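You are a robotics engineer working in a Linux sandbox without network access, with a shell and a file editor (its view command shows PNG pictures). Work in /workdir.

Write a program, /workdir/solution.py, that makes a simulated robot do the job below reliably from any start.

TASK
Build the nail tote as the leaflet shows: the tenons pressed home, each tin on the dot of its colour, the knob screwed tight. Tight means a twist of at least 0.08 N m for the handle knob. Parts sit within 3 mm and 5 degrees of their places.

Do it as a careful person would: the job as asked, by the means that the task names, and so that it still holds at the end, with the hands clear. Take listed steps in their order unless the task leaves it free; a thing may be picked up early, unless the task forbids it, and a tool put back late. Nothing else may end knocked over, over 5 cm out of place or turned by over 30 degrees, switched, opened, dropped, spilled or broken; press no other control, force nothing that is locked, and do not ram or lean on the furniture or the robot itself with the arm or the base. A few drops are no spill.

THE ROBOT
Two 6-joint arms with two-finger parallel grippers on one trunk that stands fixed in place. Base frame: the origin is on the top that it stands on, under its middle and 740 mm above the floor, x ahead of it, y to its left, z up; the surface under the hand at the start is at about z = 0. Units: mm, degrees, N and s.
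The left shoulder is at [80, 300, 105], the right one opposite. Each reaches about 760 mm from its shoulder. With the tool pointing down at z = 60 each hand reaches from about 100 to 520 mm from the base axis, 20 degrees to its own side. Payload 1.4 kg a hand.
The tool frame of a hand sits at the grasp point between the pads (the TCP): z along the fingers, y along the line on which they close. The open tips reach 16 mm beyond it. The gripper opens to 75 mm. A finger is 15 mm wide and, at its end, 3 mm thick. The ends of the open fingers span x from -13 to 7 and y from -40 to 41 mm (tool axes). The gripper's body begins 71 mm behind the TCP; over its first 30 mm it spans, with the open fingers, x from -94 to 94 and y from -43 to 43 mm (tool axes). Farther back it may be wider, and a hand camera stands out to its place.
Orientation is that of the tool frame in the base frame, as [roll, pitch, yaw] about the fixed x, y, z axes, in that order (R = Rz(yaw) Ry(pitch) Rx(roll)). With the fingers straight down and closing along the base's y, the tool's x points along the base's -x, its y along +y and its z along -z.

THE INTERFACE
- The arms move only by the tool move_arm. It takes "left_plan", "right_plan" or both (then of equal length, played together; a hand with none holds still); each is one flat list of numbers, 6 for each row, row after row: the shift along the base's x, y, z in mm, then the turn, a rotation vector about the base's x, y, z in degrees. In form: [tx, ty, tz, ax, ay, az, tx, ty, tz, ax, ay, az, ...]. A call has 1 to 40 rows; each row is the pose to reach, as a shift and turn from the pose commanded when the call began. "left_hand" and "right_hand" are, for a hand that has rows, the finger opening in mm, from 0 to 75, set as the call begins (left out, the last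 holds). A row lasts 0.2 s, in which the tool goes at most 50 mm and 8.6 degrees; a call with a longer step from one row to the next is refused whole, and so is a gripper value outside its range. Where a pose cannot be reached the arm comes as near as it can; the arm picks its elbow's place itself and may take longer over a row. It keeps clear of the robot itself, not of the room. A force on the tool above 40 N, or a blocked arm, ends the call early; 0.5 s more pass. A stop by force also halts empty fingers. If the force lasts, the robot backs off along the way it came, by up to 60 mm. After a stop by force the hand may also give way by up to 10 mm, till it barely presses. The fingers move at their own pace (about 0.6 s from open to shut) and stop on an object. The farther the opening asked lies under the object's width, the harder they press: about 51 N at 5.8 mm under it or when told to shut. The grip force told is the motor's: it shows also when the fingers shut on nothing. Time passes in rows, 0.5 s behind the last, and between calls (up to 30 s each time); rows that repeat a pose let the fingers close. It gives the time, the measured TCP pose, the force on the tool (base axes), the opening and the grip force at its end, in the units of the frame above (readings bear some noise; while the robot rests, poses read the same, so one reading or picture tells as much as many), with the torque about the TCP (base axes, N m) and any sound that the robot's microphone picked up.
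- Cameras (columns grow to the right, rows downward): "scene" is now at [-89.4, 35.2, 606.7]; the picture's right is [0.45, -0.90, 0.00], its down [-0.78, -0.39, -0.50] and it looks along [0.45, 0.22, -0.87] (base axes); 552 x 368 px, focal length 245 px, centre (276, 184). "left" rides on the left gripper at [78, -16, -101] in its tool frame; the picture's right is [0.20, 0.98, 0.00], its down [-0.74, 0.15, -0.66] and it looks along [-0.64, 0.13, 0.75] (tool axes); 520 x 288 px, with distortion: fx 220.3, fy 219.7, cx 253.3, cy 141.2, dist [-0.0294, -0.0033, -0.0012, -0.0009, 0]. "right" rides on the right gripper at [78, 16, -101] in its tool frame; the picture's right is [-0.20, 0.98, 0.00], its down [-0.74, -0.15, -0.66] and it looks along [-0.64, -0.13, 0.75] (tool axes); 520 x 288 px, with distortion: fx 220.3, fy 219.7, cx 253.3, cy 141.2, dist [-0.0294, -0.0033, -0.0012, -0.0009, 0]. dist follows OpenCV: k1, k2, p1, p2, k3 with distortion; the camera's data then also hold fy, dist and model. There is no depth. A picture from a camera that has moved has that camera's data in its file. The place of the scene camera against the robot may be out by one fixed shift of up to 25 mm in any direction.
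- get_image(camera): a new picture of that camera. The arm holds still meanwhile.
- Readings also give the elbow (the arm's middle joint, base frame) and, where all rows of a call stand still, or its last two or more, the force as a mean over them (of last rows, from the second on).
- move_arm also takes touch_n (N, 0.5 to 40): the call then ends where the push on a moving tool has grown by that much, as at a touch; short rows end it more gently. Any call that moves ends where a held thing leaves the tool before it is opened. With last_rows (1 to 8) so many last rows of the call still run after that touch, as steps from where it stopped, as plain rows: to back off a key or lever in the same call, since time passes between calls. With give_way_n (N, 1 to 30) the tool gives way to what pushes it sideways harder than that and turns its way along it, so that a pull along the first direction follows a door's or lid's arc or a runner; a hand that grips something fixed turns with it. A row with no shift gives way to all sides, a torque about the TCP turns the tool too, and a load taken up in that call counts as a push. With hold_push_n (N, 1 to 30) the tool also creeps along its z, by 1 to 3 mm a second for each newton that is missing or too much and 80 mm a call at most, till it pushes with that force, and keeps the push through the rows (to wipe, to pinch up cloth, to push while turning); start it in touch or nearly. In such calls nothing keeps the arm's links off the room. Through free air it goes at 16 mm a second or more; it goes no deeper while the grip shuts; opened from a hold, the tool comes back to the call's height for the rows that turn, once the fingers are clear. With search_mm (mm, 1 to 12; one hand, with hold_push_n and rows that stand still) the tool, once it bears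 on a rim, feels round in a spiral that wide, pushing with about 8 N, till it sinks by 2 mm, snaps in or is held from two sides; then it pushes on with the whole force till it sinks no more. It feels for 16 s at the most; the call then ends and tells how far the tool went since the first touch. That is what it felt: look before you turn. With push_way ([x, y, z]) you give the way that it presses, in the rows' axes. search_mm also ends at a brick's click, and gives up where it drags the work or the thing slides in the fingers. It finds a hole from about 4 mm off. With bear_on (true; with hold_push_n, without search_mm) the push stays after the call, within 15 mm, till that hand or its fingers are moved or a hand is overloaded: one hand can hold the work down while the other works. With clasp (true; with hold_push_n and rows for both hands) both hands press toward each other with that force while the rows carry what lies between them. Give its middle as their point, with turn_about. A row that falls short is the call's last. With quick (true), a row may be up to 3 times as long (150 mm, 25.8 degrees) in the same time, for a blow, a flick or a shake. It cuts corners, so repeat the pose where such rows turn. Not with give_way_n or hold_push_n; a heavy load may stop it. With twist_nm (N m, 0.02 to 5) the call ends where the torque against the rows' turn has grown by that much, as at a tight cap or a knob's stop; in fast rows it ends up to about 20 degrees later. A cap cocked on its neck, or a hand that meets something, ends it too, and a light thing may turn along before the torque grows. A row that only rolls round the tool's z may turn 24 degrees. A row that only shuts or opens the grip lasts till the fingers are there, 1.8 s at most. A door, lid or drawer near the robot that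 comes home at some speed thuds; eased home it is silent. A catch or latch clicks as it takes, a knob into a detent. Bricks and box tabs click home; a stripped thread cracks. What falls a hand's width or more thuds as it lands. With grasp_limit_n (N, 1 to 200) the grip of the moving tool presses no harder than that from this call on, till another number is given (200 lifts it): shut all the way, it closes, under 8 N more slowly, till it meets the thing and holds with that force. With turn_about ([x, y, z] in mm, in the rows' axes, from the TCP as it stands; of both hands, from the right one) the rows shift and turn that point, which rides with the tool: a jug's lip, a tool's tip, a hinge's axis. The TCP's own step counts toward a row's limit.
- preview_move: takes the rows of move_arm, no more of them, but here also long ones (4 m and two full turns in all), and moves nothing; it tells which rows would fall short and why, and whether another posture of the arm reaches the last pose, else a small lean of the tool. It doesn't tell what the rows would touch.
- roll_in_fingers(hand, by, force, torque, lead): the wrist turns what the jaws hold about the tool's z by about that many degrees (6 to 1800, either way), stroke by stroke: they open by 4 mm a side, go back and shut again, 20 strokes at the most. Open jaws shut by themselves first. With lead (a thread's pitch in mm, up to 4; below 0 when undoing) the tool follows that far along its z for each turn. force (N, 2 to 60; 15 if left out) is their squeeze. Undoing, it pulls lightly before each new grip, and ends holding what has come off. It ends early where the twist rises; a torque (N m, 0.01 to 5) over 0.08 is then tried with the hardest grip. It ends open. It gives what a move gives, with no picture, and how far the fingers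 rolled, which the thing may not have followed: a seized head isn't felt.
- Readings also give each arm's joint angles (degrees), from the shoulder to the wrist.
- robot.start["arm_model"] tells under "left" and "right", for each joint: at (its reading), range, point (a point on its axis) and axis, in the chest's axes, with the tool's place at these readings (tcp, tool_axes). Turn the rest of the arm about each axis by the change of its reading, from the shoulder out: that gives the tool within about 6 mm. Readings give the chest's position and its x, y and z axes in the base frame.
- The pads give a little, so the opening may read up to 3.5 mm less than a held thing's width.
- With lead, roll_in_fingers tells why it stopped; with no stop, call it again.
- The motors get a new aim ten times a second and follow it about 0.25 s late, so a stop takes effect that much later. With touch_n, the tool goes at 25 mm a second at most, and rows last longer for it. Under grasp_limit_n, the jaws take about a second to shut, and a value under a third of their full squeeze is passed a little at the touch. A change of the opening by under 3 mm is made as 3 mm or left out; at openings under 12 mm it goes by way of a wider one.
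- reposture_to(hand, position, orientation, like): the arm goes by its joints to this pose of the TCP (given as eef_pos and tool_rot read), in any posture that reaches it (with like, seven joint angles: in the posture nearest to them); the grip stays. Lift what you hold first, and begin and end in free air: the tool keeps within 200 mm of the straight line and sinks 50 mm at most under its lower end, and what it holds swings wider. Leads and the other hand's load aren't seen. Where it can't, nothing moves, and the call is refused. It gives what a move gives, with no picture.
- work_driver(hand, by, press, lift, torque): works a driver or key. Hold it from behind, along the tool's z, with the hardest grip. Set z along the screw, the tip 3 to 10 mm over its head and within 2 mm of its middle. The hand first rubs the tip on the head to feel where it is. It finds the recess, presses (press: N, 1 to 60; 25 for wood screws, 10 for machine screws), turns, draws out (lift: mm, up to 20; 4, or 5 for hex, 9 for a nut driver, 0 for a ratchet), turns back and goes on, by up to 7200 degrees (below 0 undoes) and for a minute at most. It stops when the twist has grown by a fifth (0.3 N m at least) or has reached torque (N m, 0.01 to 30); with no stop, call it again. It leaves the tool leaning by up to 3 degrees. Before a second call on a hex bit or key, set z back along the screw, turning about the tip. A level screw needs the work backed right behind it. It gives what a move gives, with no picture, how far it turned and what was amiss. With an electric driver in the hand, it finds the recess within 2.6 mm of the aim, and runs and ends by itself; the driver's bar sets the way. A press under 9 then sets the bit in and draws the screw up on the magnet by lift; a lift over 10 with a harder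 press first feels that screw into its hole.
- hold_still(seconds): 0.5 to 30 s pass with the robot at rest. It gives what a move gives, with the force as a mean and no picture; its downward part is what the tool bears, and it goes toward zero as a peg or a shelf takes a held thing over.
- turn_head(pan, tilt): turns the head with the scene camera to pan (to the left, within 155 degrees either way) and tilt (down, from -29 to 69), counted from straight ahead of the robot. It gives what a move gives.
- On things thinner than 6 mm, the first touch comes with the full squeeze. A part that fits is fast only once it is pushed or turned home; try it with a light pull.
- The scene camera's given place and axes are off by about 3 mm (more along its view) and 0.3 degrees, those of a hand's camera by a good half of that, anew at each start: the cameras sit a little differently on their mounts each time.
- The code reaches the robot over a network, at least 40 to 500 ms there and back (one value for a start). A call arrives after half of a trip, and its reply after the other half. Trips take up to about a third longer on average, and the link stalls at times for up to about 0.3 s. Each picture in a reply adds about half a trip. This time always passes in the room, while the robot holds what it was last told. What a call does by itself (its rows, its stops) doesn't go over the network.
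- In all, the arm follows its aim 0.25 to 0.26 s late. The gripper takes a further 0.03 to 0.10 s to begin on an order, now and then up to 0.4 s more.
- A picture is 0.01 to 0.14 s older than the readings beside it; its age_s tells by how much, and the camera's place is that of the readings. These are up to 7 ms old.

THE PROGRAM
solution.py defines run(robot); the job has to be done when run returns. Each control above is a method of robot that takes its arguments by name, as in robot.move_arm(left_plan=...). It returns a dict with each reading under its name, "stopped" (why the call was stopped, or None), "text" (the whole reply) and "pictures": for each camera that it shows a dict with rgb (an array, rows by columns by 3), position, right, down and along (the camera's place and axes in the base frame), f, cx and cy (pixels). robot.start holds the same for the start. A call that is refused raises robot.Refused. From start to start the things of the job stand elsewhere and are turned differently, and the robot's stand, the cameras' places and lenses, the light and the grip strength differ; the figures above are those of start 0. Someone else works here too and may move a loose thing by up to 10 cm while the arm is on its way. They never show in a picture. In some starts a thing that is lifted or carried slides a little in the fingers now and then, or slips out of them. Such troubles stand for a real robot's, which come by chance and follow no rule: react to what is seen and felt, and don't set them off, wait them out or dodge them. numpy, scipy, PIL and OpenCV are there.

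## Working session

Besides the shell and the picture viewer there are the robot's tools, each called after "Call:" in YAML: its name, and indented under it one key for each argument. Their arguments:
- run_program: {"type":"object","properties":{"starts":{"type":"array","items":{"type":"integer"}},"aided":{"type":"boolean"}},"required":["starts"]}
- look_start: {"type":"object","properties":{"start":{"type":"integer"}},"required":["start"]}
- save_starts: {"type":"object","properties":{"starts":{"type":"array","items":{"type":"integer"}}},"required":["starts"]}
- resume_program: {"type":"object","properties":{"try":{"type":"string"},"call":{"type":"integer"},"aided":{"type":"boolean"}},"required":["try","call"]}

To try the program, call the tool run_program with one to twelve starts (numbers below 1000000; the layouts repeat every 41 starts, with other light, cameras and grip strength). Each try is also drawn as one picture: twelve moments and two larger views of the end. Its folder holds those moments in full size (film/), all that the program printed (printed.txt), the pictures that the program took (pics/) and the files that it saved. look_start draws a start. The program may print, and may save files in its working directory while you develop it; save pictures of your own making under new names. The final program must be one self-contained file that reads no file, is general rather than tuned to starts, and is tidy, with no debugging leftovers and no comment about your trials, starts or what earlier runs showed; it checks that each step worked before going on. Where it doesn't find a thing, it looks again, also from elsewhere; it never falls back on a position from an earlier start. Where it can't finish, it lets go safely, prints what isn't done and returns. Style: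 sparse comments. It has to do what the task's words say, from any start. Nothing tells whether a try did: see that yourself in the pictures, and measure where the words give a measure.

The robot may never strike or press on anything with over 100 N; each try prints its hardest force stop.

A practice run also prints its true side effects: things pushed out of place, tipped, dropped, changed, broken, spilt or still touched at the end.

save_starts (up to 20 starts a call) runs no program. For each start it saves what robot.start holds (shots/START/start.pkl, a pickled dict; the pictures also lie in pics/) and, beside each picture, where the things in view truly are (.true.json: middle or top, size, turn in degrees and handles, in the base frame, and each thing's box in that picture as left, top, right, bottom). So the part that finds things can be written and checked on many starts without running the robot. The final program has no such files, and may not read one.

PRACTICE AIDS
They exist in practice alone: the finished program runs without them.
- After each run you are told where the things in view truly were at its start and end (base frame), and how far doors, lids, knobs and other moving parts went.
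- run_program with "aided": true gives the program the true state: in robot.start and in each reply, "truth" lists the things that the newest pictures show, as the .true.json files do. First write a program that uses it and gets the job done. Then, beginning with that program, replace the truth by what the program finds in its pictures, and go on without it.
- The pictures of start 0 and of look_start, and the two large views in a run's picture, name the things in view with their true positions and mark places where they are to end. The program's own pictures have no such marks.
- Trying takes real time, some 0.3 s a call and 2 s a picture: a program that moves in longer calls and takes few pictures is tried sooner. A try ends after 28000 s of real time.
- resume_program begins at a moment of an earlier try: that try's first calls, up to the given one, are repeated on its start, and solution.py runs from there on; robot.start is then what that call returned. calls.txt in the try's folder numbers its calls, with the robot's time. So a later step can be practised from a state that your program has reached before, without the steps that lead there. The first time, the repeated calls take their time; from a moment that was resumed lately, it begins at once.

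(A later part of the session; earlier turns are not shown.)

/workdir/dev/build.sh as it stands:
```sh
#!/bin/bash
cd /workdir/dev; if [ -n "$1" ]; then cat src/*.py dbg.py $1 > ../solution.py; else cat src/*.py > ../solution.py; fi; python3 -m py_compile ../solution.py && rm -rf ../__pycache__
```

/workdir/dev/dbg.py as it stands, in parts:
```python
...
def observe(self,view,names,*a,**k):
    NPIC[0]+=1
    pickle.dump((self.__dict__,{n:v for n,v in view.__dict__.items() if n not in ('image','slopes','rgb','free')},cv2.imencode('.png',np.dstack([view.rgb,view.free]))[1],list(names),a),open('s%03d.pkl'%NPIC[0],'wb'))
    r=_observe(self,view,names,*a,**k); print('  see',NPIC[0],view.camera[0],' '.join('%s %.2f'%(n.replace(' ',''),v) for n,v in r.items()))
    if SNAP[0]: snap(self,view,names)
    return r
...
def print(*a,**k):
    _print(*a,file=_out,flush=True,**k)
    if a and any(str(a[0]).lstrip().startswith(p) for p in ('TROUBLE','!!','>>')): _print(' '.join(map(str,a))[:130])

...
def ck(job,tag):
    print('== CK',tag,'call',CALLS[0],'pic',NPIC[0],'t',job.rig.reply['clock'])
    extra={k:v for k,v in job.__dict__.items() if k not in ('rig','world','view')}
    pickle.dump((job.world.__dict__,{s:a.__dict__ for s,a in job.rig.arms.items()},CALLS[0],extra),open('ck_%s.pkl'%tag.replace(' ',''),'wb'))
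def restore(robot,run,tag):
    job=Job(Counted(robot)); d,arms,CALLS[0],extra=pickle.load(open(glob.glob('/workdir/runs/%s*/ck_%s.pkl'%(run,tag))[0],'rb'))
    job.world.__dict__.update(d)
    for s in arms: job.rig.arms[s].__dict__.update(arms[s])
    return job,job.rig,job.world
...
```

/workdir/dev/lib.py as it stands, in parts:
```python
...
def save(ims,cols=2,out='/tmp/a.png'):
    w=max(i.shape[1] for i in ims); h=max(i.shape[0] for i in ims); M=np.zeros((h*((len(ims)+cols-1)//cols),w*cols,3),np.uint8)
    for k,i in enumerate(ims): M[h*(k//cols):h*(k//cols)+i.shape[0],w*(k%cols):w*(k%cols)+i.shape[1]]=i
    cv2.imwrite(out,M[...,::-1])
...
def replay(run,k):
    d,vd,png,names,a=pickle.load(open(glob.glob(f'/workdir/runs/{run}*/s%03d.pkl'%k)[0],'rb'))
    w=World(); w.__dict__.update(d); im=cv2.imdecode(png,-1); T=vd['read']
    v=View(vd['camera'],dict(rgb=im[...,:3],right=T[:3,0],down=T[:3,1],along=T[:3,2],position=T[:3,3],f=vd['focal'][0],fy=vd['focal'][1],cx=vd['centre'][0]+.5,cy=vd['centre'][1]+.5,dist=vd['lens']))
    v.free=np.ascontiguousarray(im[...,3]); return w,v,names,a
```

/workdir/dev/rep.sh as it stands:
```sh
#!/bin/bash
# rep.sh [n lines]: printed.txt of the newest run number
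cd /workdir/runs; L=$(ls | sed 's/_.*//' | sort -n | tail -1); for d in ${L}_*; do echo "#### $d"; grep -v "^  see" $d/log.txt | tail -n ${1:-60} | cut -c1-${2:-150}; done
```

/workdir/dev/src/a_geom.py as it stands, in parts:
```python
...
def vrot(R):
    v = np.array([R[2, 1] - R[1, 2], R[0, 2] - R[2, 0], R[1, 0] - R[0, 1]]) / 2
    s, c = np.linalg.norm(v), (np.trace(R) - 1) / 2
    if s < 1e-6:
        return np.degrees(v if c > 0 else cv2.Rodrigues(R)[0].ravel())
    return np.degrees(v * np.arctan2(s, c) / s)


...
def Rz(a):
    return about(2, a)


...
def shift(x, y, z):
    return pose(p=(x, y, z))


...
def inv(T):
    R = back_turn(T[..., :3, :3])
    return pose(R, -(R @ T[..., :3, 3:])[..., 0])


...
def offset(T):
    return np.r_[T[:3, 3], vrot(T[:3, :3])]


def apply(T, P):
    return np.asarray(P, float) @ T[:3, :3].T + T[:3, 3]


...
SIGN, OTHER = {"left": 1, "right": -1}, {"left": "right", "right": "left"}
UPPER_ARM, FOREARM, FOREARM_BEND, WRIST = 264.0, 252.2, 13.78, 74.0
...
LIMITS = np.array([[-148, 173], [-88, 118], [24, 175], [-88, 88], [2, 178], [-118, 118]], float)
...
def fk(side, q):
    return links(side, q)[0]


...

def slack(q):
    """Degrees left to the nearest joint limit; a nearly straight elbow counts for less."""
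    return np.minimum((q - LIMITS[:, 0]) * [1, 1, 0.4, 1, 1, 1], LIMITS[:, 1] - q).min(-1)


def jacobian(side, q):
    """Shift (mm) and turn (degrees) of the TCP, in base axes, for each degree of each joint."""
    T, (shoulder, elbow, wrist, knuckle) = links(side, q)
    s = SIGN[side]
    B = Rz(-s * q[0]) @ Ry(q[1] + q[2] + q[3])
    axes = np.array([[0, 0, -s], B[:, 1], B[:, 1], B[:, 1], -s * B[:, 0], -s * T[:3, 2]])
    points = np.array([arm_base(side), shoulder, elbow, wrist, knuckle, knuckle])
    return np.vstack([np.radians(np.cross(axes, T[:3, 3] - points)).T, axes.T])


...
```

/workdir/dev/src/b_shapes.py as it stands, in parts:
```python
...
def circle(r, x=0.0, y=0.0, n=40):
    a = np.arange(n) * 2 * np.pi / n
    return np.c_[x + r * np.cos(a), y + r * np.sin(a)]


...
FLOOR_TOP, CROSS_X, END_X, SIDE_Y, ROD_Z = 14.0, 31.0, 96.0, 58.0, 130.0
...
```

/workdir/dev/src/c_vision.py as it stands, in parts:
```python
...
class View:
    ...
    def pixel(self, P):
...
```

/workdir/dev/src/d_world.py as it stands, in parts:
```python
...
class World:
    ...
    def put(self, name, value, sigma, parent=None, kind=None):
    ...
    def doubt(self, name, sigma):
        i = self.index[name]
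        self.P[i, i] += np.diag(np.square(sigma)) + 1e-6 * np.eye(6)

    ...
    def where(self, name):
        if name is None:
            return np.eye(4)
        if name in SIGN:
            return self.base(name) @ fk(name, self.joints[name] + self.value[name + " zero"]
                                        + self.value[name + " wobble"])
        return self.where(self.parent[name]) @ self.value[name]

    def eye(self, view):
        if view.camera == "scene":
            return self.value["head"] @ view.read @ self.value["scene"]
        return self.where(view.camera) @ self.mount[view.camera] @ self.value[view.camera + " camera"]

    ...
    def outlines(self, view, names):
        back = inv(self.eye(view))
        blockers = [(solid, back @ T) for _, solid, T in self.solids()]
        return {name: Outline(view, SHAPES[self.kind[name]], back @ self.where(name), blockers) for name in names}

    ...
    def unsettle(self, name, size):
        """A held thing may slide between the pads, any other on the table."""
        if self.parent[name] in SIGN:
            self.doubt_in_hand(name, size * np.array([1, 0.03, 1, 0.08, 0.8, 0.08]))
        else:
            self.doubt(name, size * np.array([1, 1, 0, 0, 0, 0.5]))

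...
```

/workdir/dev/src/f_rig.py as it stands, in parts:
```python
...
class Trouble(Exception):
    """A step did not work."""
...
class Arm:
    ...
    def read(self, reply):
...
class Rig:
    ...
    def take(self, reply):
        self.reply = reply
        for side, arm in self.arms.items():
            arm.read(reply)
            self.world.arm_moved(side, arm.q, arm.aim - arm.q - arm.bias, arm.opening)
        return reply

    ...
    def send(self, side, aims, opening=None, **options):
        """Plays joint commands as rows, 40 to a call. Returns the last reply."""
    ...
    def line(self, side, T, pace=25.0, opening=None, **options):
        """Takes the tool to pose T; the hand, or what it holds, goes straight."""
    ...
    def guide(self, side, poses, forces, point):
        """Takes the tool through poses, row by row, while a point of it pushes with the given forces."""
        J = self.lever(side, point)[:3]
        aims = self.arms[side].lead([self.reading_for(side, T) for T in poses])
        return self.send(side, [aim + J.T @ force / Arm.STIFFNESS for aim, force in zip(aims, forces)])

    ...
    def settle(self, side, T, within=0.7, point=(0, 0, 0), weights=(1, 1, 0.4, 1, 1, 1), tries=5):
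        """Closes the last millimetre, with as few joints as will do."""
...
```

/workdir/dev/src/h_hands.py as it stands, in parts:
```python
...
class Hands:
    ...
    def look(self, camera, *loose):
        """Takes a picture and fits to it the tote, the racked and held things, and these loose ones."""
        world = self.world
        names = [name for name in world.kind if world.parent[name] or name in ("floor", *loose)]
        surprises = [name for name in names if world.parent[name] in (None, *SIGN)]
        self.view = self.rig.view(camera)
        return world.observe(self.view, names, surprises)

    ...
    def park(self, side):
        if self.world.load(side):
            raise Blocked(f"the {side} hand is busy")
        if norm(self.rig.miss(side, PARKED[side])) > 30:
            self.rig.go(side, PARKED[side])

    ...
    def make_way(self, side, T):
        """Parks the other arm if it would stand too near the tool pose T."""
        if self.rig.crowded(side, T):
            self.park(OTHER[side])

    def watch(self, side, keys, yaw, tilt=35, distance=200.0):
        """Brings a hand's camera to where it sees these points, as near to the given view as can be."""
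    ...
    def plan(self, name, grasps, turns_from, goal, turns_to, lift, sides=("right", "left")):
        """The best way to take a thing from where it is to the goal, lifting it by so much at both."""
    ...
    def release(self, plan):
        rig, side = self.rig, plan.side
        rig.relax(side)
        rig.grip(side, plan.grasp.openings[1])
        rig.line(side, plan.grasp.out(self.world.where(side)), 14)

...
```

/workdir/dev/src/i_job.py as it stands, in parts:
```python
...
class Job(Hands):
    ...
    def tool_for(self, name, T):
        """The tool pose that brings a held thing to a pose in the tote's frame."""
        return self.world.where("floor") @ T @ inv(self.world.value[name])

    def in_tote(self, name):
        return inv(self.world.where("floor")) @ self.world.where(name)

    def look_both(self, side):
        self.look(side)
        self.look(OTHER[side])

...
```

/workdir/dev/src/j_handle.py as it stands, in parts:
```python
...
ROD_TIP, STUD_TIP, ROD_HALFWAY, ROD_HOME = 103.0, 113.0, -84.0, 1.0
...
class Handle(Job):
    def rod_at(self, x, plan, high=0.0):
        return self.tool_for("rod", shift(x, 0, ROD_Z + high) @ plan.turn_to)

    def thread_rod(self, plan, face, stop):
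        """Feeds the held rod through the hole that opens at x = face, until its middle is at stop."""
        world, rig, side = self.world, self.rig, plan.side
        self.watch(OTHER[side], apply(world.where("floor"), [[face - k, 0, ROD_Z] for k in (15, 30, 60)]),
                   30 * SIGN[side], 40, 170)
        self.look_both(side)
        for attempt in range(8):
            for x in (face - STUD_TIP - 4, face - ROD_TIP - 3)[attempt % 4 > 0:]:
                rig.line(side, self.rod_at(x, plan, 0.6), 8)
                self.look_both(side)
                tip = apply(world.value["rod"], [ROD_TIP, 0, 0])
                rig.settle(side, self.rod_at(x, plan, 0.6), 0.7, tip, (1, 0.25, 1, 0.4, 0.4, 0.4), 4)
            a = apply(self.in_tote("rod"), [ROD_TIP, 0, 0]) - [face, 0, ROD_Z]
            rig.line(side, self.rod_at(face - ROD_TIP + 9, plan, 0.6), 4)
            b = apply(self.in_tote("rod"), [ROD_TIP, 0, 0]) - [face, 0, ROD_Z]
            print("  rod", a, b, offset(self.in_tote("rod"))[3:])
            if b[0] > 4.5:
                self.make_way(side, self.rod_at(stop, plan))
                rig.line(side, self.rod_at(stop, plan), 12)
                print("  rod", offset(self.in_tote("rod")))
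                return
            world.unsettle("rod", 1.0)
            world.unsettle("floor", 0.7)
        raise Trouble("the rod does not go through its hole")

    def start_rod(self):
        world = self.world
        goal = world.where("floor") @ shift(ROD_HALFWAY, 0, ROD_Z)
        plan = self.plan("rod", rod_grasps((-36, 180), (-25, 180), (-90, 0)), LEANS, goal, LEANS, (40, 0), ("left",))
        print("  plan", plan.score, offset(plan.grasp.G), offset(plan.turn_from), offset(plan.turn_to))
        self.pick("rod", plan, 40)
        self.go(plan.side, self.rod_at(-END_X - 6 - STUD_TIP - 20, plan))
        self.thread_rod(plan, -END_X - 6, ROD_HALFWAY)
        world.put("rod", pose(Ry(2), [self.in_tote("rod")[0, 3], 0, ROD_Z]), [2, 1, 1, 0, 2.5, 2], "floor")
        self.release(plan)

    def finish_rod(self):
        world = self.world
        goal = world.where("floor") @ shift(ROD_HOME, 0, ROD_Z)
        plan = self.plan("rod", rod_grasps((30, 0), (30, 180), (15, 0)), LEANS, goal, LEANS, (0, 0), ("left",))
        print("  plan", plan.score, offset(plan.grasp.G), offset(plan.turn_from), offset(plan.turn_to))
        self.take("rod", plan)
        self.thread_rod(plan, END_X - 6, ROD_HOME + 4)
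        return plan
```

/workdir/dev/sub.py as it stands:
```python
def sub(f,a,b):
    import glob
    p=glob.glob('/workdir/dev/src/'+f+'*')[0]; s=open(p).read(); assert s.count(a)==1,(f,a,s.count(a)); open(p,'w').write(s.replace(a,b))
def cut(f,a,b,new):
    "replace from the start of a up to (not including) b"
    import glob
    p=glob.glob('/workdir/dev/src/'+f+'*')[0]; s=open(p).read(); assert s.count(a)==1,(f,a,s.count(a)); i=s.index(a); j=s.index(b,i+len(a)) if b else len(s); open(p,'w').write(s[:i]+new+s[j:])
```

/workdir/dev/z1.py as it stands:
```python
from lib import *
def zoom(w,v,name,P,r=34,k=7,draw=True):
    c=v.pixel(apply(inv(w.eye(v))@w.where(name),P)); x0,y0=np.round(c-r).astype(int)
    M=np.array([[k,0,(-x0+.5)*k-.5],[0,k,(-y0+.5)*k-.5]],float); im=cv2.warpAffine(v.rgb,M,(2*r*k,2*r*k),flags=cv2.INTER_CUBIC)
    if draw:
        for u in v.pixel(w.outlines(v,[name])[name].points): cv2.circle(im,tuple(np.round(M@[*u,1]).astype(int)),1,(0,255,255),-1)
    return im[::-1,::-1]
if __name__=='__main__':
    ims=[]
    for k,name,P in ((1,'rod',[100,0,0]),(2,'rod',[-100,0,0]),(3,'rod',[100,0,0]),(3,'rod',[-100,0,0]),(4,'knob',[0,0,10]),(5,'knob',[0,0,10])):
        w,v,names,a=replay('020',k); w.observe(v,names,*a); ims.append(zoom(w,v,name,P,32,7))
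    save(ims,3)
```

```bash
cd /workdir/dev; tail -4 ../runs/024*/calls.txt; cat > ex15.py <<'E'
@guarded
def run(robot):
    job,rig,w=restore(robot,'024_start9','rod2')
    rig.take(robot.start)
    for s in SIGN: rig.arms[s].command=rig.arms[s].pose
    print(robot.start['text'])
    P=np.array([[103.96,-23.63,132.8,35.35,153.23,50.84],[105.9,-36.15,134.85,46.01,147.96,52.34],[105.78,-47.24,137.41,54.67,143.06,53.88],[102.45,-54.79,140.18,59.5,139.18,55.14],[95.18,-57.67,142.71,59.87,136.52,55.69],[83.78,-55.81,144.4,56.39,134.81,55.11],[68.55,-50.1,144.64,50.72,133.4,52.99],[50.27,-42.11,142.84,45.1,131.43,49.04]])
    start=rig.arms['right'].command
    for n in range(2,9):
        Ts=fk('right',P[1:n]); rows=[np.r_[T[:3, 3] - start[:3, 3], vrot(T[:3, :3] @ start[:3, :3].T)] for T in Ts]
        r=robot.preview_move(right_plan=[float(v) for v in np.ravel(rows)]); print(n,list(r.keys())[:8],r['text'][:400])
    print(robot.start['right_joint angles'])
    try:
        for q in P[1:]:
            rig.send('right',[q]); print(q,rig.reply['right_joint angles'])
    except Trouble as e: print(rig.reply['text'])
E
./build.sh ex15.py
```

```text
642 870.5 s preview_move
643 872.3 s move_arm
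644 874.7 s move_arm
645 875.5 s reposture_to
```

Call:
resume_program:
  try: "024_start9"
  call: 644

```text
start 9: the program ran to its end; ended at 882 s after 17 calls; force stops 0; side effects: nt rod is still touched; picture: runs/025_start9/film.png
truly, at the start (base frame, mm): tote floor middle [255.0, 212.0, 7.0], turned 176.0 degrees; long divider middle [435.0, 140.0, 24.0], turned -90.0 degrees; tote side middle [475.0, 140.0, 24.0], turned -90.0 degrees; tote side middle [515.0, 140.0, 24.0], turned -90.0 degrees; red nail tin middle [322.0, 13.0, 29.0], turned -73.0 degrees; yellow nail tin middle [212.0, 55.0, 29.0], turned -165.0 degrees; blue nail tin middle [121.0, 58.0, 29.0], turned -111.0 degrees; white nail tin middle [490.0, -157.0, 29.0], turned 117.0 degrees; black nail tin middle [374.0, -199.0, 29.0], turned -70.0 degrees; orange nail tin middle [363.0, -95.0, 29.0], turned -61.0 degrees; handle rod middle [459.0, 390.0, 22.0], turned 0.0 degrees; cross divider middle [310.0, 347.0, 30.0], turned -90.0 degrees; cross divider middle [310.0, 389.0, 30.0], turned -90.0 degrees; tote end middle [310.0, 431.0, 87.0], turned -90.0 degrees; tote end middle [310.0, 473.0, 87.0], turned -90.0 degrees; handle knob middle [412.0, 13.0, 11.0], turned 34.0 degrees
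truly, at the end (base frame, mm): tote floor middle [257.0, 73.0, 7.0], turned -87.0 degrees; long divider middle [256.0, 73.0, 34.0], turned -87.0 degrees; tote side middle [199.0, 70.0, 34.0], turned -87.0 degrees; red nail tin middle [224.0, 133.0, 43.0], turned 20.0 degrees; yellow nail tin middle [226.0, 73.0, 43.0], turned -100.0 degrees; blue nail tin middle [231.0, 10.0, 43.0], turned -93.0 degrees; white nail tin middle [282.0, 136.0, 43.0], turned 149.0 degrees; black nail tin middle [285.0, 71.0, 43.0], turned -37.0 degrees; handle rod middle [257.0, 79.0, 144.0], turned 1.0 degrees; cross divider middle [255.0, 104.0, 28.0], turned -87.0 degrees; cross divider middle [258.0, 42.0, 28.0], turned -87.0 degrees; tote end middle [262.0, -23.0, 85.0], turned -87.0 degrees; tote end middle [251.0, 169.0, 85.0], turned -87.0 degrees; handle knob middle [412.0, 13.0, 11.0], turned 34.0 degrees; gauge fence middle [325.0, -400.0, 28.0], turned -115.0 degrees; gauge beam middle [435.0, -295.0, 10.0], turned -90.0 degrees
  !! t=875  ['right hand : row 8 (row 8: joint 4 at its end (1 is at the shoulder); short by 33.0 mm and 7.0 degrees)']
  !! t=875  ['right hand : row 8 (row 8: joint 4 at its end (1 is at the shoulder); short by 33.0 mm and 7.0 degrees)']
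```

```bash
cd /workdir/dev; cut -c1-330 ../runs/025*/log.txt | grep -v "^left_\|^chest\|^head" | head -60
```

```text
  !! t=875  ['right hand : row 8 (row 8: joint 4 at its end (1 is at the shoulder); short by 33.0 mm and 7.0 degrees)']
  !! t=875  ['right hand : row 8 (row 8: joint 4 at its end (1 is at the shoulder); short by 33.0 mm and 7.0 degrees)']
clock: 874.7
right_eef_pos: [92.9, -167.4, 233.9]
right_tool_rot: [145.1, 55.1, -156.4]
right_ft_force: [0.9, -0.3, -3.9]
right_ft_torque: [0.0, 0.05, 0.09]
right_gripper_width: 75.0
right_grip_force: 0.1
right_joint angles: [128.6, -62.0, 0.0, 121.3, 81.8, 143.0, 66.4]
right_elbow: [193.0, -467.0, 228.9]
right hand out of reach, approached as far as the arm can: row 8 (row 8: joint 4 at its end (1 is at the shoulder); short by 33.0 mm and 7.0 degrees)
right joints allow a turn about the tool's z of: [70.0, -10.0]
2 ['stopped', 'text', 'every row is in reach', 'pictures'] every row is in reach
3 ['stopped', 'text', 'every row is in reach', 'pictures'] every row is in reach
4 ['stopped', 'text', 'every row is in reach', 'pictures'] every row is in reach
5 ['stopped', 'text', 'every row is in reach', 'pictures'] every row is in reach
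6 ['stopped', 'text', 'every row is in reach', 'pictures'] every row is in reach
7 ['stopped', 'text', 'every row is in reach', 'pictures'] every row is in reach
8 ['stopped', 'text', 'every row is in reach', 'pictures'] every row is in reach
[128.6, -62.0, 0.0, 121.3, 81.8, 143.0, 66.4]
[105.9 -36.1 134.8  46.  148.   52.3] [105.5, -37.5, 0.0, 134.7, 48.6, 147.7, 52.2]
[105.8 -47.2 137.4  54.7 143.1  53.9] [105.2, -47.8, 0.0, 136.2, 53.1, 147.0, 53.3]
[102.5 -54.8 140.2  59.5 139.2  55.1] [101.3, -55.3, 0.0, 138.8, 58.4, 142.7, 54.4]
[ 95.2 -57.7 142.7  59.9 136.5  55.7] [93.2, -58.3, 0.0, 141.5, 59.2, 139.3, 54.6]
[ 83.8 -55.8 144.4  56.4 134.8  55.1] [82.1, -56.8, 0.0, 143.6, 57.0, 137.2, 54.1]
[ 68.5 -50.1 144.6  50.7 133.4  53. ] [65.9, -49.8, 0.0, 143.9, 49.9, 135.1, 51.5]
[ 50.3 -42.1 142.8  45.1 131.4  49. ] [49.8, -40.6, 0.0, 143.1, 45.0, 134.4, 49.8]
```

```bash
cd /workdir/dev; python3 - <<'E'
from sub import *
cut('a_','def slack(q):','def jacobian','''def slack(q):
    """Degrees left to the nearest joint limit; a straight elbow and a wrist over the arm's base count as limits too."""
    pitches = np.radians(np.cumsum(q[..., 1:4], -1) - [0, FOREARM_BEND, 0])
    outreach = 20 + np.sin(pitches) @ [UPPER_ARM, FOREARM, WRIST]
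    spare = np.minimum((q - LIMITS[:, 0]) * [1, 1, 0.4, 1, 1, 1], LIMITS[:, 1] - q).min(-1)
    return np.minimum(spare, (outreach - 90) / 5)


''')
cut('j_','    def thread_rod','    def start_rod','''    def thread_rod(self, plan, face, stop):
        """Feeds the held rod through the hole that opens at x = face, until its middle is at stop."""
        world, rig, side = self.world, self.rig, plan.side

        def feed(depth, pace, off=(0, 0)):
            rig.line(side, self.rod_at(face - ROD_TIP + depth, plan, off), pace)
            world.doubt("floor", [2, 0.5, 0, 0, 0, 0.3])
            self.look_both(side)
            return apply(self.in_tote("rod"), [ROD_TIP, 0, 0])[0] - face

        self.watch(OTHER[side], apply(world.where("floor"), [[face - k, 0, ROD_Z] for k in (15, 30, 60)]),
                   30 * SIGN[side], 40, 170)
        feed(self.in_tote("rod")[0, 3] + ROD_TIP - face, 6)
        for attempt in range(14):
            off = [0, 0.4] + 0.9 * (attempt > 2) * Rz(137 * attempt)[0, :2]
            for depth in (-14, -3)[attempt % 5 > 0:]:
                feed(depth, 8, off)
                tip = apply(world.value["rod"], [ROD_TIP, 0, 0])
                rig.settle(side, self.rod_at(face - ROD_TIP + depth, plan, off), 0.7, tip, (1, 0.25, 1, 0.4, 0.4, 0.4), 4)
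            a = apply(self.in_tote("rod"), [ROD_TIP, 0, 0]) - [face, 0, ROD_Z]
            b = feed(8, 4, off)
            print("  rod", off, a, b, offset(self.in_tote("rod")))
            if b > 4:
                self.make_way(side, self.rod_at(stop, plan))
                rig.line(side, self.rod_at(stop, plan), 10)
                print("  rod", offset(self.in_tote("rod")))
                return
            world.unsettle("rod", 1.0)
        raise Trouble("the rod does not go through its hole")

''')
sub('j_','''high=0.0):
        return self.tool_for("rod", shift(x, 0, ROD_Z + high) @ plan.turn_to)''','''off=(0, 0)):
        return self.tool_for("rod", shift(x, off[0], ROD_Z + off[1]) @ plan.turn_to)''')
sub('j_','''        self.thread_rod(plan, END_X - 6, ROD_HOME + 4)
        return plan
''','''        self.thread_rod(plan, END_X - 6, ROD_HOME + 2)
        world.put("rod", shift(self.in_tote("rod")[0, 3], 0, ROD_Z - 0.4), [2, 0.3, 0.2, 0, 0.1, 0.1], "floor")
        self.release(plan)
''')
E
cat > ex14.py <<'E'
@guarded
def run(robot):
    global Job
    Job=Handle
    job,rig,w=restore(robot,'024_start9','rod2')
    job.finish_rod(); job.park('left'); job.park('right'); job.look('scene'); print(offset(job.in_tote('rod')));  ck(job,'knob')
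E
./build.sh ex14.py
```

```text
(no output)
```

Call:
resume_program:
  try: "024_start9"
  call: 577

```text
start 9: the program ran to its end; ended at 970 s after 230 calls; force stops 0; side effects: nt rod is still touched; picture: runs/026_start9/film.png
truly, at the start (base frame, mm): tote floor middle [255.0, 212.0, 7.0], turned 176.0 degrees; long divider middle [435.0, 140.0, 24.0], turned -90.0 degrees; tote side middle [475.0, 140.0, 24.0], turned -90.0 degrees; tote side middle [515.0, 140.0, 24.0], turned -90.0 degrees; red nail tin middle [322.0, 13.0, 29.0], turned -73.0 degrees; yellow nail tin middle [212.0, 55.0, 29.0], turned -165.0 degrees; blue nail tin middle [121.0, 58.0, 29.0], turned -111.0 degrees; white nail tin middle [490.0, -157.0, 29.0], turned 117.0 degrees; black nail tin middle [374.0, -199.0, 29.0], turned -70.0 degrees; orange nail tin middle [363.0, -95.0, 29.0], turned -61.0 degrees; handle rod middle [459.0, 390.0, 22.0], turned 0.0 degrees; cross divider middle [310.0, 347.0, 30.0], turned -90.0 degrees; cross divider middle [310.0, 389.0, 30.0], turned -90.0 degrees; tote end middle [310.0, 431.0, 87.0], turned -90.0 degrees; tote end middle [310.0, 473.0, 87.0], turned -90.0 degrees; handle knob middle [412.0, 13.0, 11.0], turned 34.0 degrees
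truly, at the end (base frame, mm): tote floor middle [258.0, 92.0, 7.0], turned -88.0 degrees; long divider middle [258.0, 92.0, 34.0], turned -88.0 degrees; tote side middle [316.0, 93.0, 34.0], turned -88.0 degrees; tote side middle [201.0, 90.0, 34.0], turned -88.0 degrees; red nail tin middle [227.0, 152.0, 43.0], turned 19.0 degrees; yellow nail tin middle [228.0, 92.0, 43.0], turned -102.0 degrees; blue nail tin middle [232.0, 29.0, 43.0], turned -94.0 degrees; white nail tin middle [286.0, 154.0, 43.0], turned 148.0 degrees; black nail tin middle [286.0, 89.0, 43.0], turned -39.0 degrees; orange nail tin middle [290.0, 30.0, 43.0], turned -29.0 degrees; handle rod middle [259.0, 105.0, 144.0], turned 6.0 degrees; cross divider middle [257.0, 123.0, 28.0], turned -88.0 degrees; cross divider middle [259.0, 61.0, 28.0], turned -88.0 degrees; tote end middle [261.0, -4.0, 85.0], turned -88.0 degrees; tote end middle [255.0, 188.0, 85.0], turned -88.0 degrees; handle knob middle [412.0, 13.0, 11.0], turned 34.0 degrees
CRASH Trouble('the rod does not go through its hole') [('run', 1728), ('run', 1765), ('finish_rod', 1668), ('thread_rod', 1649)]
```

```bash
cd /workdir/dev; ./rep.sh 30
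```

```text
#### 026_start9
  pick rod left [  6.9   2.5 -21.1] [-0.2  0.2  0.8] [-0.2  0.2  0.8]
  grip left 0 14.6 56.4
  rod [0.  0.4] [-3.9 -0.9 -0.3] 0.07565179019694313 [-12.9   0.3 130.3  35.1   0.9   0.7]
  rod [0.  0.4] [-3.6 -0.7  0.3] 1.525934853830904 [-11.5  -0.  130.2  35.5   0.3   0.4]
  rod [0.  0.4] [-3.4  0.3  1.4] 1.0778782352551417 [-11.9   0.3 130.6  35.6   0.4   0.5]
  rod [ 0.6 -0.3] [-3.7  0.1 -0. ] 1.20389909082634 [-11.8   0.4 130.6  35.7   0.2   0.6]
  rod [-0.9  0.5] [-4.3 -0.9  0. ] -0.43718329588770644 [-13.4  -0.2 129.8  35.7   0.8   0.1]
  rod [0.7 0.9] [-3.6  0.5  0.7] -0.07638851810746417 [-13.1  -0.1 130.6  35.4   0.5   0.3]
  rod [-0.2 -0.5] [-4.4 -0.8 -1.1] -0.540234394956741 [-13.5   0.1 129.8  36.    0.9   0.2]
  rod [-0.5  1.2] [-4.  -0.9  1.1] 1.5637050701307516 [-11.4  -0.2 130.4  35.4   0.3   0.2]
  rod [0.9 0.2] [-4.2  0.4 -0. ] 3.2975125872050484 [ -9.7   0.4 129.3  35.5   0.8   0.2]
  rod [-0.8 -0. ] [-1.7 -0.6  0.1] 3.6741914451075104 [ -9.3   0.6 129.4  35.6   0.5   0.6]
  rod [0.3 1.2] [-2.1 -0.2  0.9] 3.7944091247190954 [ -9.2   0.4 130.5  35.5   0.5   0.7]
  rod [ 0.4 -0.4] [-6.3  0.2 -1.7] 3.379468975752019 [ -9.6  -0.2 129.3  35.2   1.2   0. ]
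  rod [-0.8  0.8] [-4.5 -1.2  0.7] 3.568558986781298 [ -9.4   0.7 130.4  35.9   0.6   0.8]
  rod [0.9 0.7] [-4.3  0.9  0.6] 3.1207851422532826 [ -9.9   1.5 130.3  36.1   0.6   0.6]
Traceback (most recent call last):
  File "solution.py", line 1728, in run
    try: f(robot)
         ~^^^^^^^
  File "solution.py", line 1765, in run
    job.finish_rod(); job.park('left'); job.park('right'); job.look('scene'); print(offset(job.in_tote('rod')));  ck(job,'knob')
    ~~~~~~~~~~~~~~^^
  File "solution.py", line 1668, in finish_rod
    self.thread_rod(plan, END_X - 6, ROD_HOME + 2)
    ~~~~~~~~~~~~~~~^^^^^^^^^^^^^^^^^^^^^^^^^^^^^^^
  File "solution.py", line 1649, in thread_rod
    raise Trouble("the rod does not go through its hole")
<run_path>.Trouble: the rod does not go through its hole
```

```bash
cd /workdir/dev; grep -n "" ../runs/026*/log.txt | sed -n 1,22p | cut -c1-150; cat > /tmp/p3.py <<'E'
import sys; sys.path.insert(0,'/workdir/dev')
from z1 import *
def zoom2(w,v,names,P,r=34,k=7,draw=True):
    c=v.pixel(apply(inv(w.eye(v))@w.where('floor'),P)); x0,y0=np.round(c-r).astype(int)
    M=np.array([[k,0,(-x0+.5)*k-.5],[0,k,(-y0+.5)*k-.5]],float); im=cv2.warpAffine(v.rgb,M,(2*r*k,2*r*k),flags=cv2.INTER_CUBIC)
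    if draw:
      for o in w.outlines(v,names).values():
        for u in v.pixel(o.points): cv2.circle(im,tuple(np.round(M@[*u,1]).astype(int)),1,(0,255,255),-1)
    return im[::-1,::-1]
ims=[]
for d in (0,1):
  for k in (7,8,10):
    w,v,names,a=replay('026',k); w.observe(v,names,*a); ims.append(zoom2(w,v,['rod','end 1'],[88,0,130],36,6,d)); print(apply(inv(w.where('floor')),w.eye(v)[:3,3]))
save(ims,3)
E
python3 /tmp/p3.py
```

```text
1:  plan 11.657220551239988 [ 28.5   0.    6.    0.  180.    0. ] [ 0.  0.  0. 36.  0.  0.] [ 0.  0.  0. 36.  0.  0.]
2:  see 1 l floor 0.63 long 0.58 side2 0.66 cross1 0.54 cross2 0.41 end1 0.63 end2 0.38 rod 0.45 white 0.58 black 0.39 red 0.36 yellow 0.40 blue 0.51
3:  see 2 l floor 0.64 long 0.48 side1 0.54 side2 0.60 cross1 0.53 cross2 0.36 end1 0.66 end2 0.35 rod 0.47 white 0.55 black 0.46 red 0.36 yellow 0.45
4:  pick rod left [  6.9   2.5 -21.1] [-0.2  0.2  0.8] [-0.2  0.2  0.8]
5:  grip left 0 14.6 56.4
6:  see 3 l floor 0.66 long 0.60 side1 0.59 side2 0.62 cross1 0.52 cross2 0.47 end1 0.62 end2 0.32 rod 0.51 white 0.55 black 0.38 orange 0.41 red 0.36
7:  see 4 r long 0.60 side1 0.59 cross1 0.82 cross2 0.83 end1 0.53 end2 0.69 rod 0.71 white 0.65 black 0.43 orange 0.54 red 0.58 yellow 0.81 blue 0.67
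8:  see 5 l floor 0.56 long 0.48 side1 0.66 side2 0.59 cross1 0.56 cross2 0.46 end1 0.56 rod 0.74 white 0.62 black 0.33 orange 0.37 red 0.91 yellow 0.
9:  see 6 r long 0.68 side1 0.62 cross1 0.80 cross2 0.81 end1 0.53 end2 0.65 rod 0.60 white 0.64 black 0.48 orange 0.54 red 0.56 yellow 0.73 blue 0.54
10:  see 7 l floor 0.67 long 0.47 side1 0.64 side2 0.58 cross1 0.60 cross2 0.50 end1 0.55 rod 0.66 black 0.36 orange 0.36 yellow 0.34 blue 0.42
11:  see 8 r long 0.68 side1 0.58 cross1 0.77 cross2 0.81 end1 0.55 end2 0.64 rod 0.57 white 0.69 black 0.48 orange 0.54 red 0.56 yellow 0.81 blue 0.6
12:  see 9 l floor 0.68 long 0.54 side1 0.64 side2 0.60 cross1 0.70 cross2 0.52 end1 0.50 rod 0.67 black 0.38 orange 0.38 yellow 0.36 blue 0.44
13:  see 10 r long 0.68 side1 0.57 cross1 0.80 cross2 0.82 end1 0.52 end2 0.63 rod 0.52 white 0.66 black 0.47 orange 0.51 red 0.54 yellow 0.81 blue 0.
14:  rod [0.  0.4] [-3.9 -0.9 -0.3] 0.07565179019694313 [-12.9   0.3 130.3  35.1   0.9   0.7]
15:  see 11 l floor 0.67 long 0.49 side1 0.64 side2 0.59 cross1 0.61 cross2 0.50 end1 0.53 rod 0.78 black 0.37 orange 0.37 yellow 0.35 blue 0.44
16:  see 12 r long 0.64 side1 0.55 cross2 0.78 end1 0.55 end2 0.62 rod 0.52 white 0.68 black 0.46 orange 0.47 red 0.61 yellow 0.65 blue 0.64
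17:  see 13 l floor 0.73 long 0.53 side1 0.66 side2 0.59 cross1 0.70 cross2 0.52 end1 0.51 rod 0.73 black 0.37 orange 0.41 yellow 0.41 blue 0.47
18:  see 14 r long 0.65 side1 0.62 cross2 0.76 end1 0.57 end2 0.65 rod 0.54 white 0.68 black 0.52 orange 0.41 red 0.59 yellow 0.79 blue 0.65
19:  rod [0.  0.4] [-3.6 -0.7  0.3] 1.525934853830904 [-11.5  -0.  130.2  35.5   0.3   0.4]
20:  see 15 l floor 0.74 long 0.57 side1 0.66 side2 0.60 cross1 0.62 cross2 0.48 end1 0.52 rod 0.70 black 0.36 orange 0.36 yellow 0.40 blue 0.43
21:  see 16 r long 0.66 side1 0.62 cross2 0.78 end1 0.57 end2 0.66 rod 0.64 white 0.74 black 0.55 orange 0.44 red 0.62 yellow 0.85 blue 0.65
22:  see 17 l floor 0.77 long 0.53 side1 0.65 side2 0.59 cross1 0.66 cross2 0.52 end1 0.55 rod 0.73 black 0.38 orange 0.39 yellow 0.37 blue 0.46
[-69.66 -74.86 204.94]
[ 216.93 -200.19  179.63]
[ 217.83 -200.67  179.03]
[-69.66 -74.86 204.94]
[ 216.93 -200.19  179.63]
[ 217.83 -200.67  179.03]
```

View /tmp/a.png

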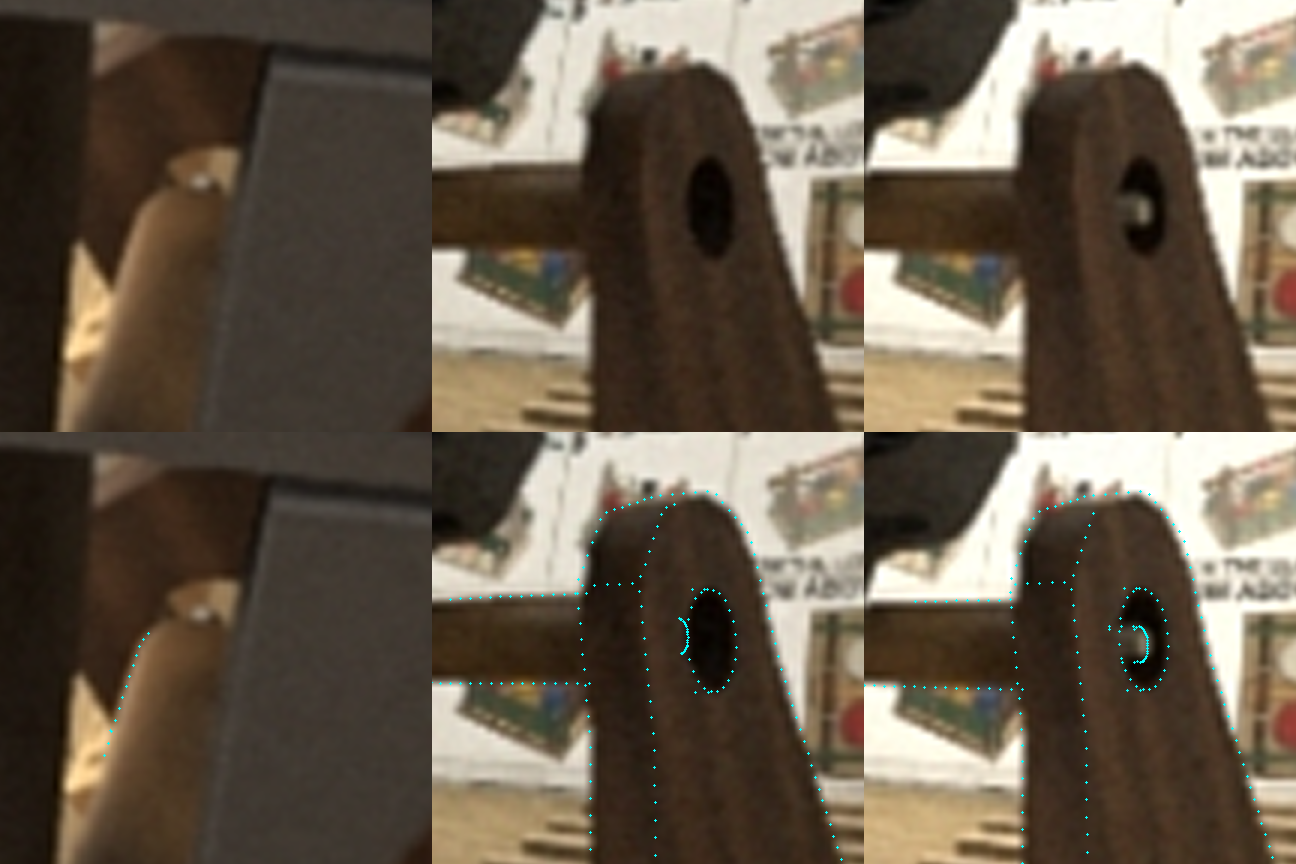

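```bash
cd /workdir/dev
cat > ex16.py <<'E'
def trial(job,plan,face,Fa,Ft,R,turns,off,split=False):
    w,rig,side=job.world,job.rig,plan.side
    tip = apply(w.value["rod"], [ROD_TIP, 0, 0]); at=lambda d,o: job.rod_at(face-ROD_TIP+d,plan,o)
    where=lambda: apply(job.in_tote("rod"), [ROD_TIP, 0, 0]) - [face, 0, ROD_Z]
    rig.line(side,at(-3,off),6); rig.settle(side,at(-3,off),0.9,tip,(1,.25,1,.4,.4,.4),2); a=where()
    axes=w.where('floor')[:3,:3]
    rig.guide(side,[at(d,off) for d in (-1.5,0,.5)],np.array([[0,0,0],[Fa/2,0,0],[Fa,0,0]])@axes.T,tip); log=[where()]
    n=8*turns; t=(np.arange(n)+1)/n; ang=np.radians(45*np.arange(n))
    P=[at(.5,off+R*s*np.array([np.cos(g),np.sin(g)])) for s,g in zip(t,ang)]
    F=np.c_[np.full(n,Fa),-Ft*np.sin(ang),Ft*np.cos(ang)]@axes.T
    k=2 if split else 8
    for i in range(0,n,k):
        rig.guide(side,P[i:i+k],F[i:i+k],tip); log.append(where())
    rig.line(side,at(8,where()[1:]),4); b=where()
    print('>>' if 0 else ' ',(Fa,Ft,R),'HIT' if b[0]-a[0]>8 else 'no ',a,b,np.array(log)[:,0]);
    if split: print(np.array(log)[:,1:].T)
    rig.line(side,at(-3,b[1:]),5)
@guarded
def run(robot):
    global Job
    Job=Handle
    job,rig,w=restore(robot,'024_start9','rod2')
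    def thread(plan,face,stop):
        side=plan.side
        job.watch(OTHER[side], apply(w.where("floor"), [[face - k, 0, ROD_Z] for k in (15, 30, 60)]),30 * SIGN[side], 40, 170)
        for d in (job.in_tote("rod")[0, 3] + ROD_TIP - face,-14,-4):
            rig.line(side,job.rod_at(face-ROD_TIP+d,plan),6); job.look_both(side)
        rs=np.random.default_rng(1)
        for par in ((2,0,3,3),(2,1,2,3),(2,1,4,3),(1,.6,3,3)):
            for k in range(5):
                trial(job,plan,face,*par,rs.normal(size=2)*.8,k==0)
            job.look_both(side)
    job.thread_rod=thread
    job.finish_rod()
E
./build.sh ex16.py
```

```text
(no output)
```

Call:
resume_program:
  try: "024_start9"
  call: 577

```text
start 9: the program ran to its end; ended at 900 s after 101 calls; force stops 0; side effects: nt rod is still touched; picture: runs/027_start9/film.png
truly, at the start (base frame, mm): tote floor middle [255.0, 212.0, 7.0], turned 176.0 degrees; long divider middle [435.0, 140.0, 24.0], turned -90.0 degrees; tote side middle [475.0, 140.0, 24.0], turned -90.0 degrees; tote side middle [515.0, 140.0, 24.0], turned -90.0 degrees; red nail tin middle [322.0, 13.0, 29.0], turned -73.0 degrees; yellow nail tin middle [212.0, 55.0, 29.0], turned -165.0 degrees; blue nail tin middle [121.0, 58.0, 29.0], turned -111.0 degrees; white nail tin middle [490.0, -157.0, 29.0], turned 117.0 degrees; black nail tin middle [374.0, -199.0, 29.0], turned -70.0 degrees; orange nail tin middle [363.0, -95.0, 29.0], turned -61.0 degrees; handle rod middle [459.0, 390.0, 22.0], turned 0.0 degrees; cross divider middle [310.0, 347.0, 30.0], turned -90.0 degrees; cross divider middle [310.0, 389.0, 30.0], turned -90.0 degrees; tote end middle [310.0, 431.0, 87.0], turned -90.0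 degrees; tote end middle [310.0, 473.0, 87.0], turned -90.0 degrees; handle knob middle [412.0, 13.0, 11.0], turned 34.0 degrees
truly, at the end (base frame, mm): tote floor middle [258.0, 92.0, 7.0], turned -88.0 degrees; long divider middle [258.0, 91.0, 34.0], turned -88.0 degrees; tote side middle [317.0, 93.0, 34.0], turned -88.0 degrees; tote side middle [201.0, 90.0, 34.0], turned -88.0 degrees; red nail tin middle [227.0, 152.0, 43.0], turned 19.0 degrees; yellow nail tin middle [228.0, 92.0, 43.0], turned -102.0 degrees; blue nail tin middle [232.0, 29.0, 43.0], turned -94.0 degrees; white nail tin middle [286.0, 154.0, 43.0], turned 148.0 degrees; black nail tin middle [286.0, 89.0, 43.0], turned -39.0 degrees; orange nail tin middle [290.0, 30.0, 43.0], turned -29.0 degrees; handle rod middle [259.0, 103.0, 143.0], turned 3.0 degrees; cross divider middle [258.0, 123.0, 28.0], turned -88.0 degrees; cross divider middle [259.0, 61.0, 28.0], turned -88.0 degrees; tote end middle [261.0, -4.0, 85.0], turned -88.0 degrees; tote end middle [256.0, 188.0, 85.0], turned -88.0 degrees; handle knob middle [412.0, 13.0, 11.0], turned 34.0 degrees
  !! preview left hand would fall short: row 1 (row 1: the arm would meet the other arm; short by 4.0 mm and 1.0 degrees; no clear
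CRASH Blocked('the arms would meet') [('line', 986), ('follow', 967), ('send', 1751), ('send', 928)]
```

```bash
cd /workdir/dev; ./rep.sh 40 170
```

```text
#### 027_start9
  plan 11.657220551239988 [ 28.5   0.    6.    0.  180.    0. ] [ 0.  0.  0. 36.  0.  0.] [ 0.  0.  0. 36.  0.  0.]
  pick rod left [  6.7   0.8 -21.5] [ 0.5  1.2 -1.8] [-0.5  0.7  0.3]
  grip left 0 14.6 56.0
  (2, 0, 3) no  [-3.9  2.   1.2] [1.5 0.9 0. ] [-3.3 -0.4  1.6  1.2  2.9  2.   0.5  1.1  2.4  1.2  0.4  1.2  1.5]
[[ 0.4 -1.6 -1.   0.1 -1.1  0.   1.   0.3 -0.5  1.   1.3  0.9  0.1]
 [ 0.3 -0.5  0.1  0.9  0.6  0.6  0.7  0.4  0.4  1.2  1.3  1.1  0.7]]
  (2, 0, 3) no  [-2.6  1.  -1. ] [ 1.7  0.7 -0.3] [-1.7 -0.4  1.7  1.9]
  (2, 0, 3) no  [-3.6  0.8 -0.3] [ 1.6  0.7 -0.5] [1.1 1.9 1.  1.7]
  !! preview left hand would fall short: row 1 (row 1: the arm would meet the other arm; short by 4.0 mm and 1.0 degrees; no clear posture reaches the last pose from here
Traceback (most recent call last):
  File "solution.py", line 1728, in run
    try: f(robot)
         ~^^^^^^^
  File "solution.py", line 1793, in run
    job.finish_rod()
    ~~~~~~~~~~~~~~^^
  File "solution.py", line 1668, in finish_rod
    self.thread_rod(plan, END_X - 6, ROD_HOME + 2)
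    ~~~~~~~~~~~~~~~^^^^^^^^^^^^^^^^^^^^^^^^^^^^^^^
  File "solution.py", line 1790, in thread
    trial(job,plan,face,*par,rs.normal(size=2)*.8,k==0)
    ~~~~~^^^^^^^^^^^^^^^^^^^^^^^^^^^^^^^^^^^^^^^^^^^^^^
  File "solution.py", line 1773, in trial
    rig.line(side,at(8,where()[1:]),4); b=where()
    ~~~~~~~~^^^^^^^^^^^^^^^^^^^^^^^^^^
  File "solution.py", line 986, in line
    return self.follow(side, path, opening, **options)
           ~~~~~~~~~~~^^^^^^^^^^^^^^^^^^^^^^^^^^^^^^^^
  File "solution.py", line 967, in follow
    reply = self.send(side, arm.lead(path), opening, **options)
  File "solution.py", line 1751, in send
    arm=self.arms[side]; q0=arm.q.copy(); st=(arm.band.copy(),arm.bias.copy(),arm.aim); r=_send(self,side,aims,*a,**k)
                                                                                          ~~~~~^^^^^^^^^^^^^^^^^^^^^^^
  File "solution.py", line 928, in send
    raise Blocked("the arms would meet")
<run_path>.Blocked: the arms would meet
```

```bash
cd /workdir/dev; python3 - <<'E'
s=open('ex16.py').read()
i=s.index('        job.watch(OTHER'); j=s.index('    job.thread_rod=thread')
s=s[:i]+'''        for d in (job.in_tote("rod")[0, 3] + ROD_TIP - face,-14):
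            rig.line(side,job.rod_at(face-ROD_TIP+d,plan),6); job.look(side)
        job.watch(OTHER[side], apply(w.where("floor"), [[face - k, 0, ROD_Z] for k in (15, 30, 60)]),30 * SIGN[side], 40, 170)
        job.look_both(side); rig.line(side,job.rod_at(face-ROD_TIP-4,plan),6); job.look_both(side); job.park('right')
        ck(job,'hover')
        at=lambda d,o: job.rod_at(face-ROD_TIP+d,plan,o)
        where=lambda: apply(job.in_tote("rod"), [ROD_TIP, 0, 0]) - [face, 0, ROD_Z]
        for rep in range(2):
          for o in ((1,0),(-1,0),(0,1),(0,-1)):
            rig.line(side,at(-4,(0,0)),3); log=[where()]
            for r in (4,7,10):
                rig.line(side,at(-4,np.array(o)*r),3); log.append(where())
            print(o,*log)
        rig.line(side,at(-4,(0,0)),3)
        raise Trouble('end')
'''+s[j:]
open('ex16.py','w').write(s)
E
./build.sh ex16.py
```

```text
(no output)
```

Call:
resume_program:
  try: "024_start9"
  call: 577

```text
start 9: the program ran to its end; ended at 856 s after 22 calls; force stops 0; side effects: nt rod is still touched; picture: runs/028_start9/film.png
truly, at the start (base frame, mm): tote floor middle [255.0, 212.0, 7.0], turned 176.0 degrees; long divider middle [435.0, 140.0, 24.0], turned -90.0 degrees; tote side middle [475.0, 140.0, 24.0], turned -90.0 degrees; tote side middle [515.0, 140.0, 24.0], turned -90.0 degrees; red nail tin middle [322.0, 13.0, 29.0], turned -73.0 degrees; yellow nail tin middle [212.0, 55.0, 29.0], turned -165.0 degrees; blue nail tin middle [121.0, 58.0, 29.0], turned -111.0 degrees; white nail tin middle [490.0, -157.0, 29.0], turned 117.0 degrees; black nail tin middle [374.0, -199.0, 29.0], turned -70.0 degrees; orange nail tin middle [363.0, -95.0, 29.0], turned -61.0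 degrees; handle rod middle [459.0, 390.0, 22.0], turned 0.0 degrees; cross divider middle [310.0, 347.0, 30.0], turned -90.0 degrees; cross divider middle [310.0, 389.0, 30.0], turned -90.0 degrees; tote end middle [310.0, 431.0, 87.0], turned -90.0 degrees; tote end middle [310.0, 473.0, 87.0], turned -90.0 degrees; handle knob middle [412.0, 13.0, 11.0], turned 34.0 degrees
truly, at the end (base frame, mm): tote floor middle [258.0, 92.0, 7.0], turned -88.0 degrees; long divider middle [258.0, 92.0, 34.0], turned -88.0 degrees; tote side middle [316.0, 93.0, 34.0], turned -88.0 degrees; tote side middle [201.0, 90.0, 34.0], turned -88.0 degrees; red nail tin middle [227.0, 152.0, 43.0], turned 19.0 degrees; yellow nail tin middle [228.0, 92.0, 43.0], turned -102.0 degrees; blue nail tin middle [232.0, 29.0, 43.0], turned -94.0 degrees; white nail tin middle [286.0, 154.0, 43.0], turned 148.0 degrees; black nail tin middle [286.0, 89.0, 43.0], turned -39.0 degrees; orange nail tin middle [290.0, 30.0, 43.0], turned -29.0 degrees; handle rod middle [258.0, 107.0, 145.0], turned 2.0 degrees; cross divider middle [257.0, 123.0, 28.0], turned -88.0 degrees; cross divider middle [259.0, 61.0, 28.0], turned -88.0 degrees; tote end middle [261.0, -4.0, 85.0], turned -88.0 degrees; tote end middle [255.0, 188.0, 85.0], turned -88.0 degrees; gauge fence middle [325.0, -400.0, 28.0], turned -115.0 degrees
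CRASH AttributeError("Can't get local object 'run.<locals>.thread'") [('run', 1800), ('finish_rod', 1668), ('thread', 1788), ('ck', 1743)]
```

```bash
cd /workdir/dev; ./rep.sh 40 170 | head -14
```

```text
#### 028_start9
  plan 11.657220551239988 [ 28.5   0.    6.    0.  180.    0. ] [ 0.  0.  0. 36.  0.  0.] [ 0.  0.  0. 36.  0.  0.]
  pick rod left [  6.9   3.2 -20.7] [-0.1  0.6  0.4] [-0.1  0.6  0.4]
  grip left 0 14.6 56.0
== CK hover call 599 pic 8 t 856.0
Traceback (most recent call last):
  File "solution.py", line 1728, in run
    try: f(robot)
         ~^^^^^^^
  File "solution.py", line 1800, in run
    job.finish_rod()
    ~~~~~~~~~~~~~~^^
  File "solution.py", line 1668, in finish_rod
    self.thread_rod(plan, END_X - 6, ROD_HOME + 2)
```

```bash
cd /workdir/dev; sed -i "s/if k not in ('rig','world','view')}/if k not in ('rig','world','view') and not callable(v)}/" dbg.py; ./build.sh ex16.py
```

```text
(no output)
```

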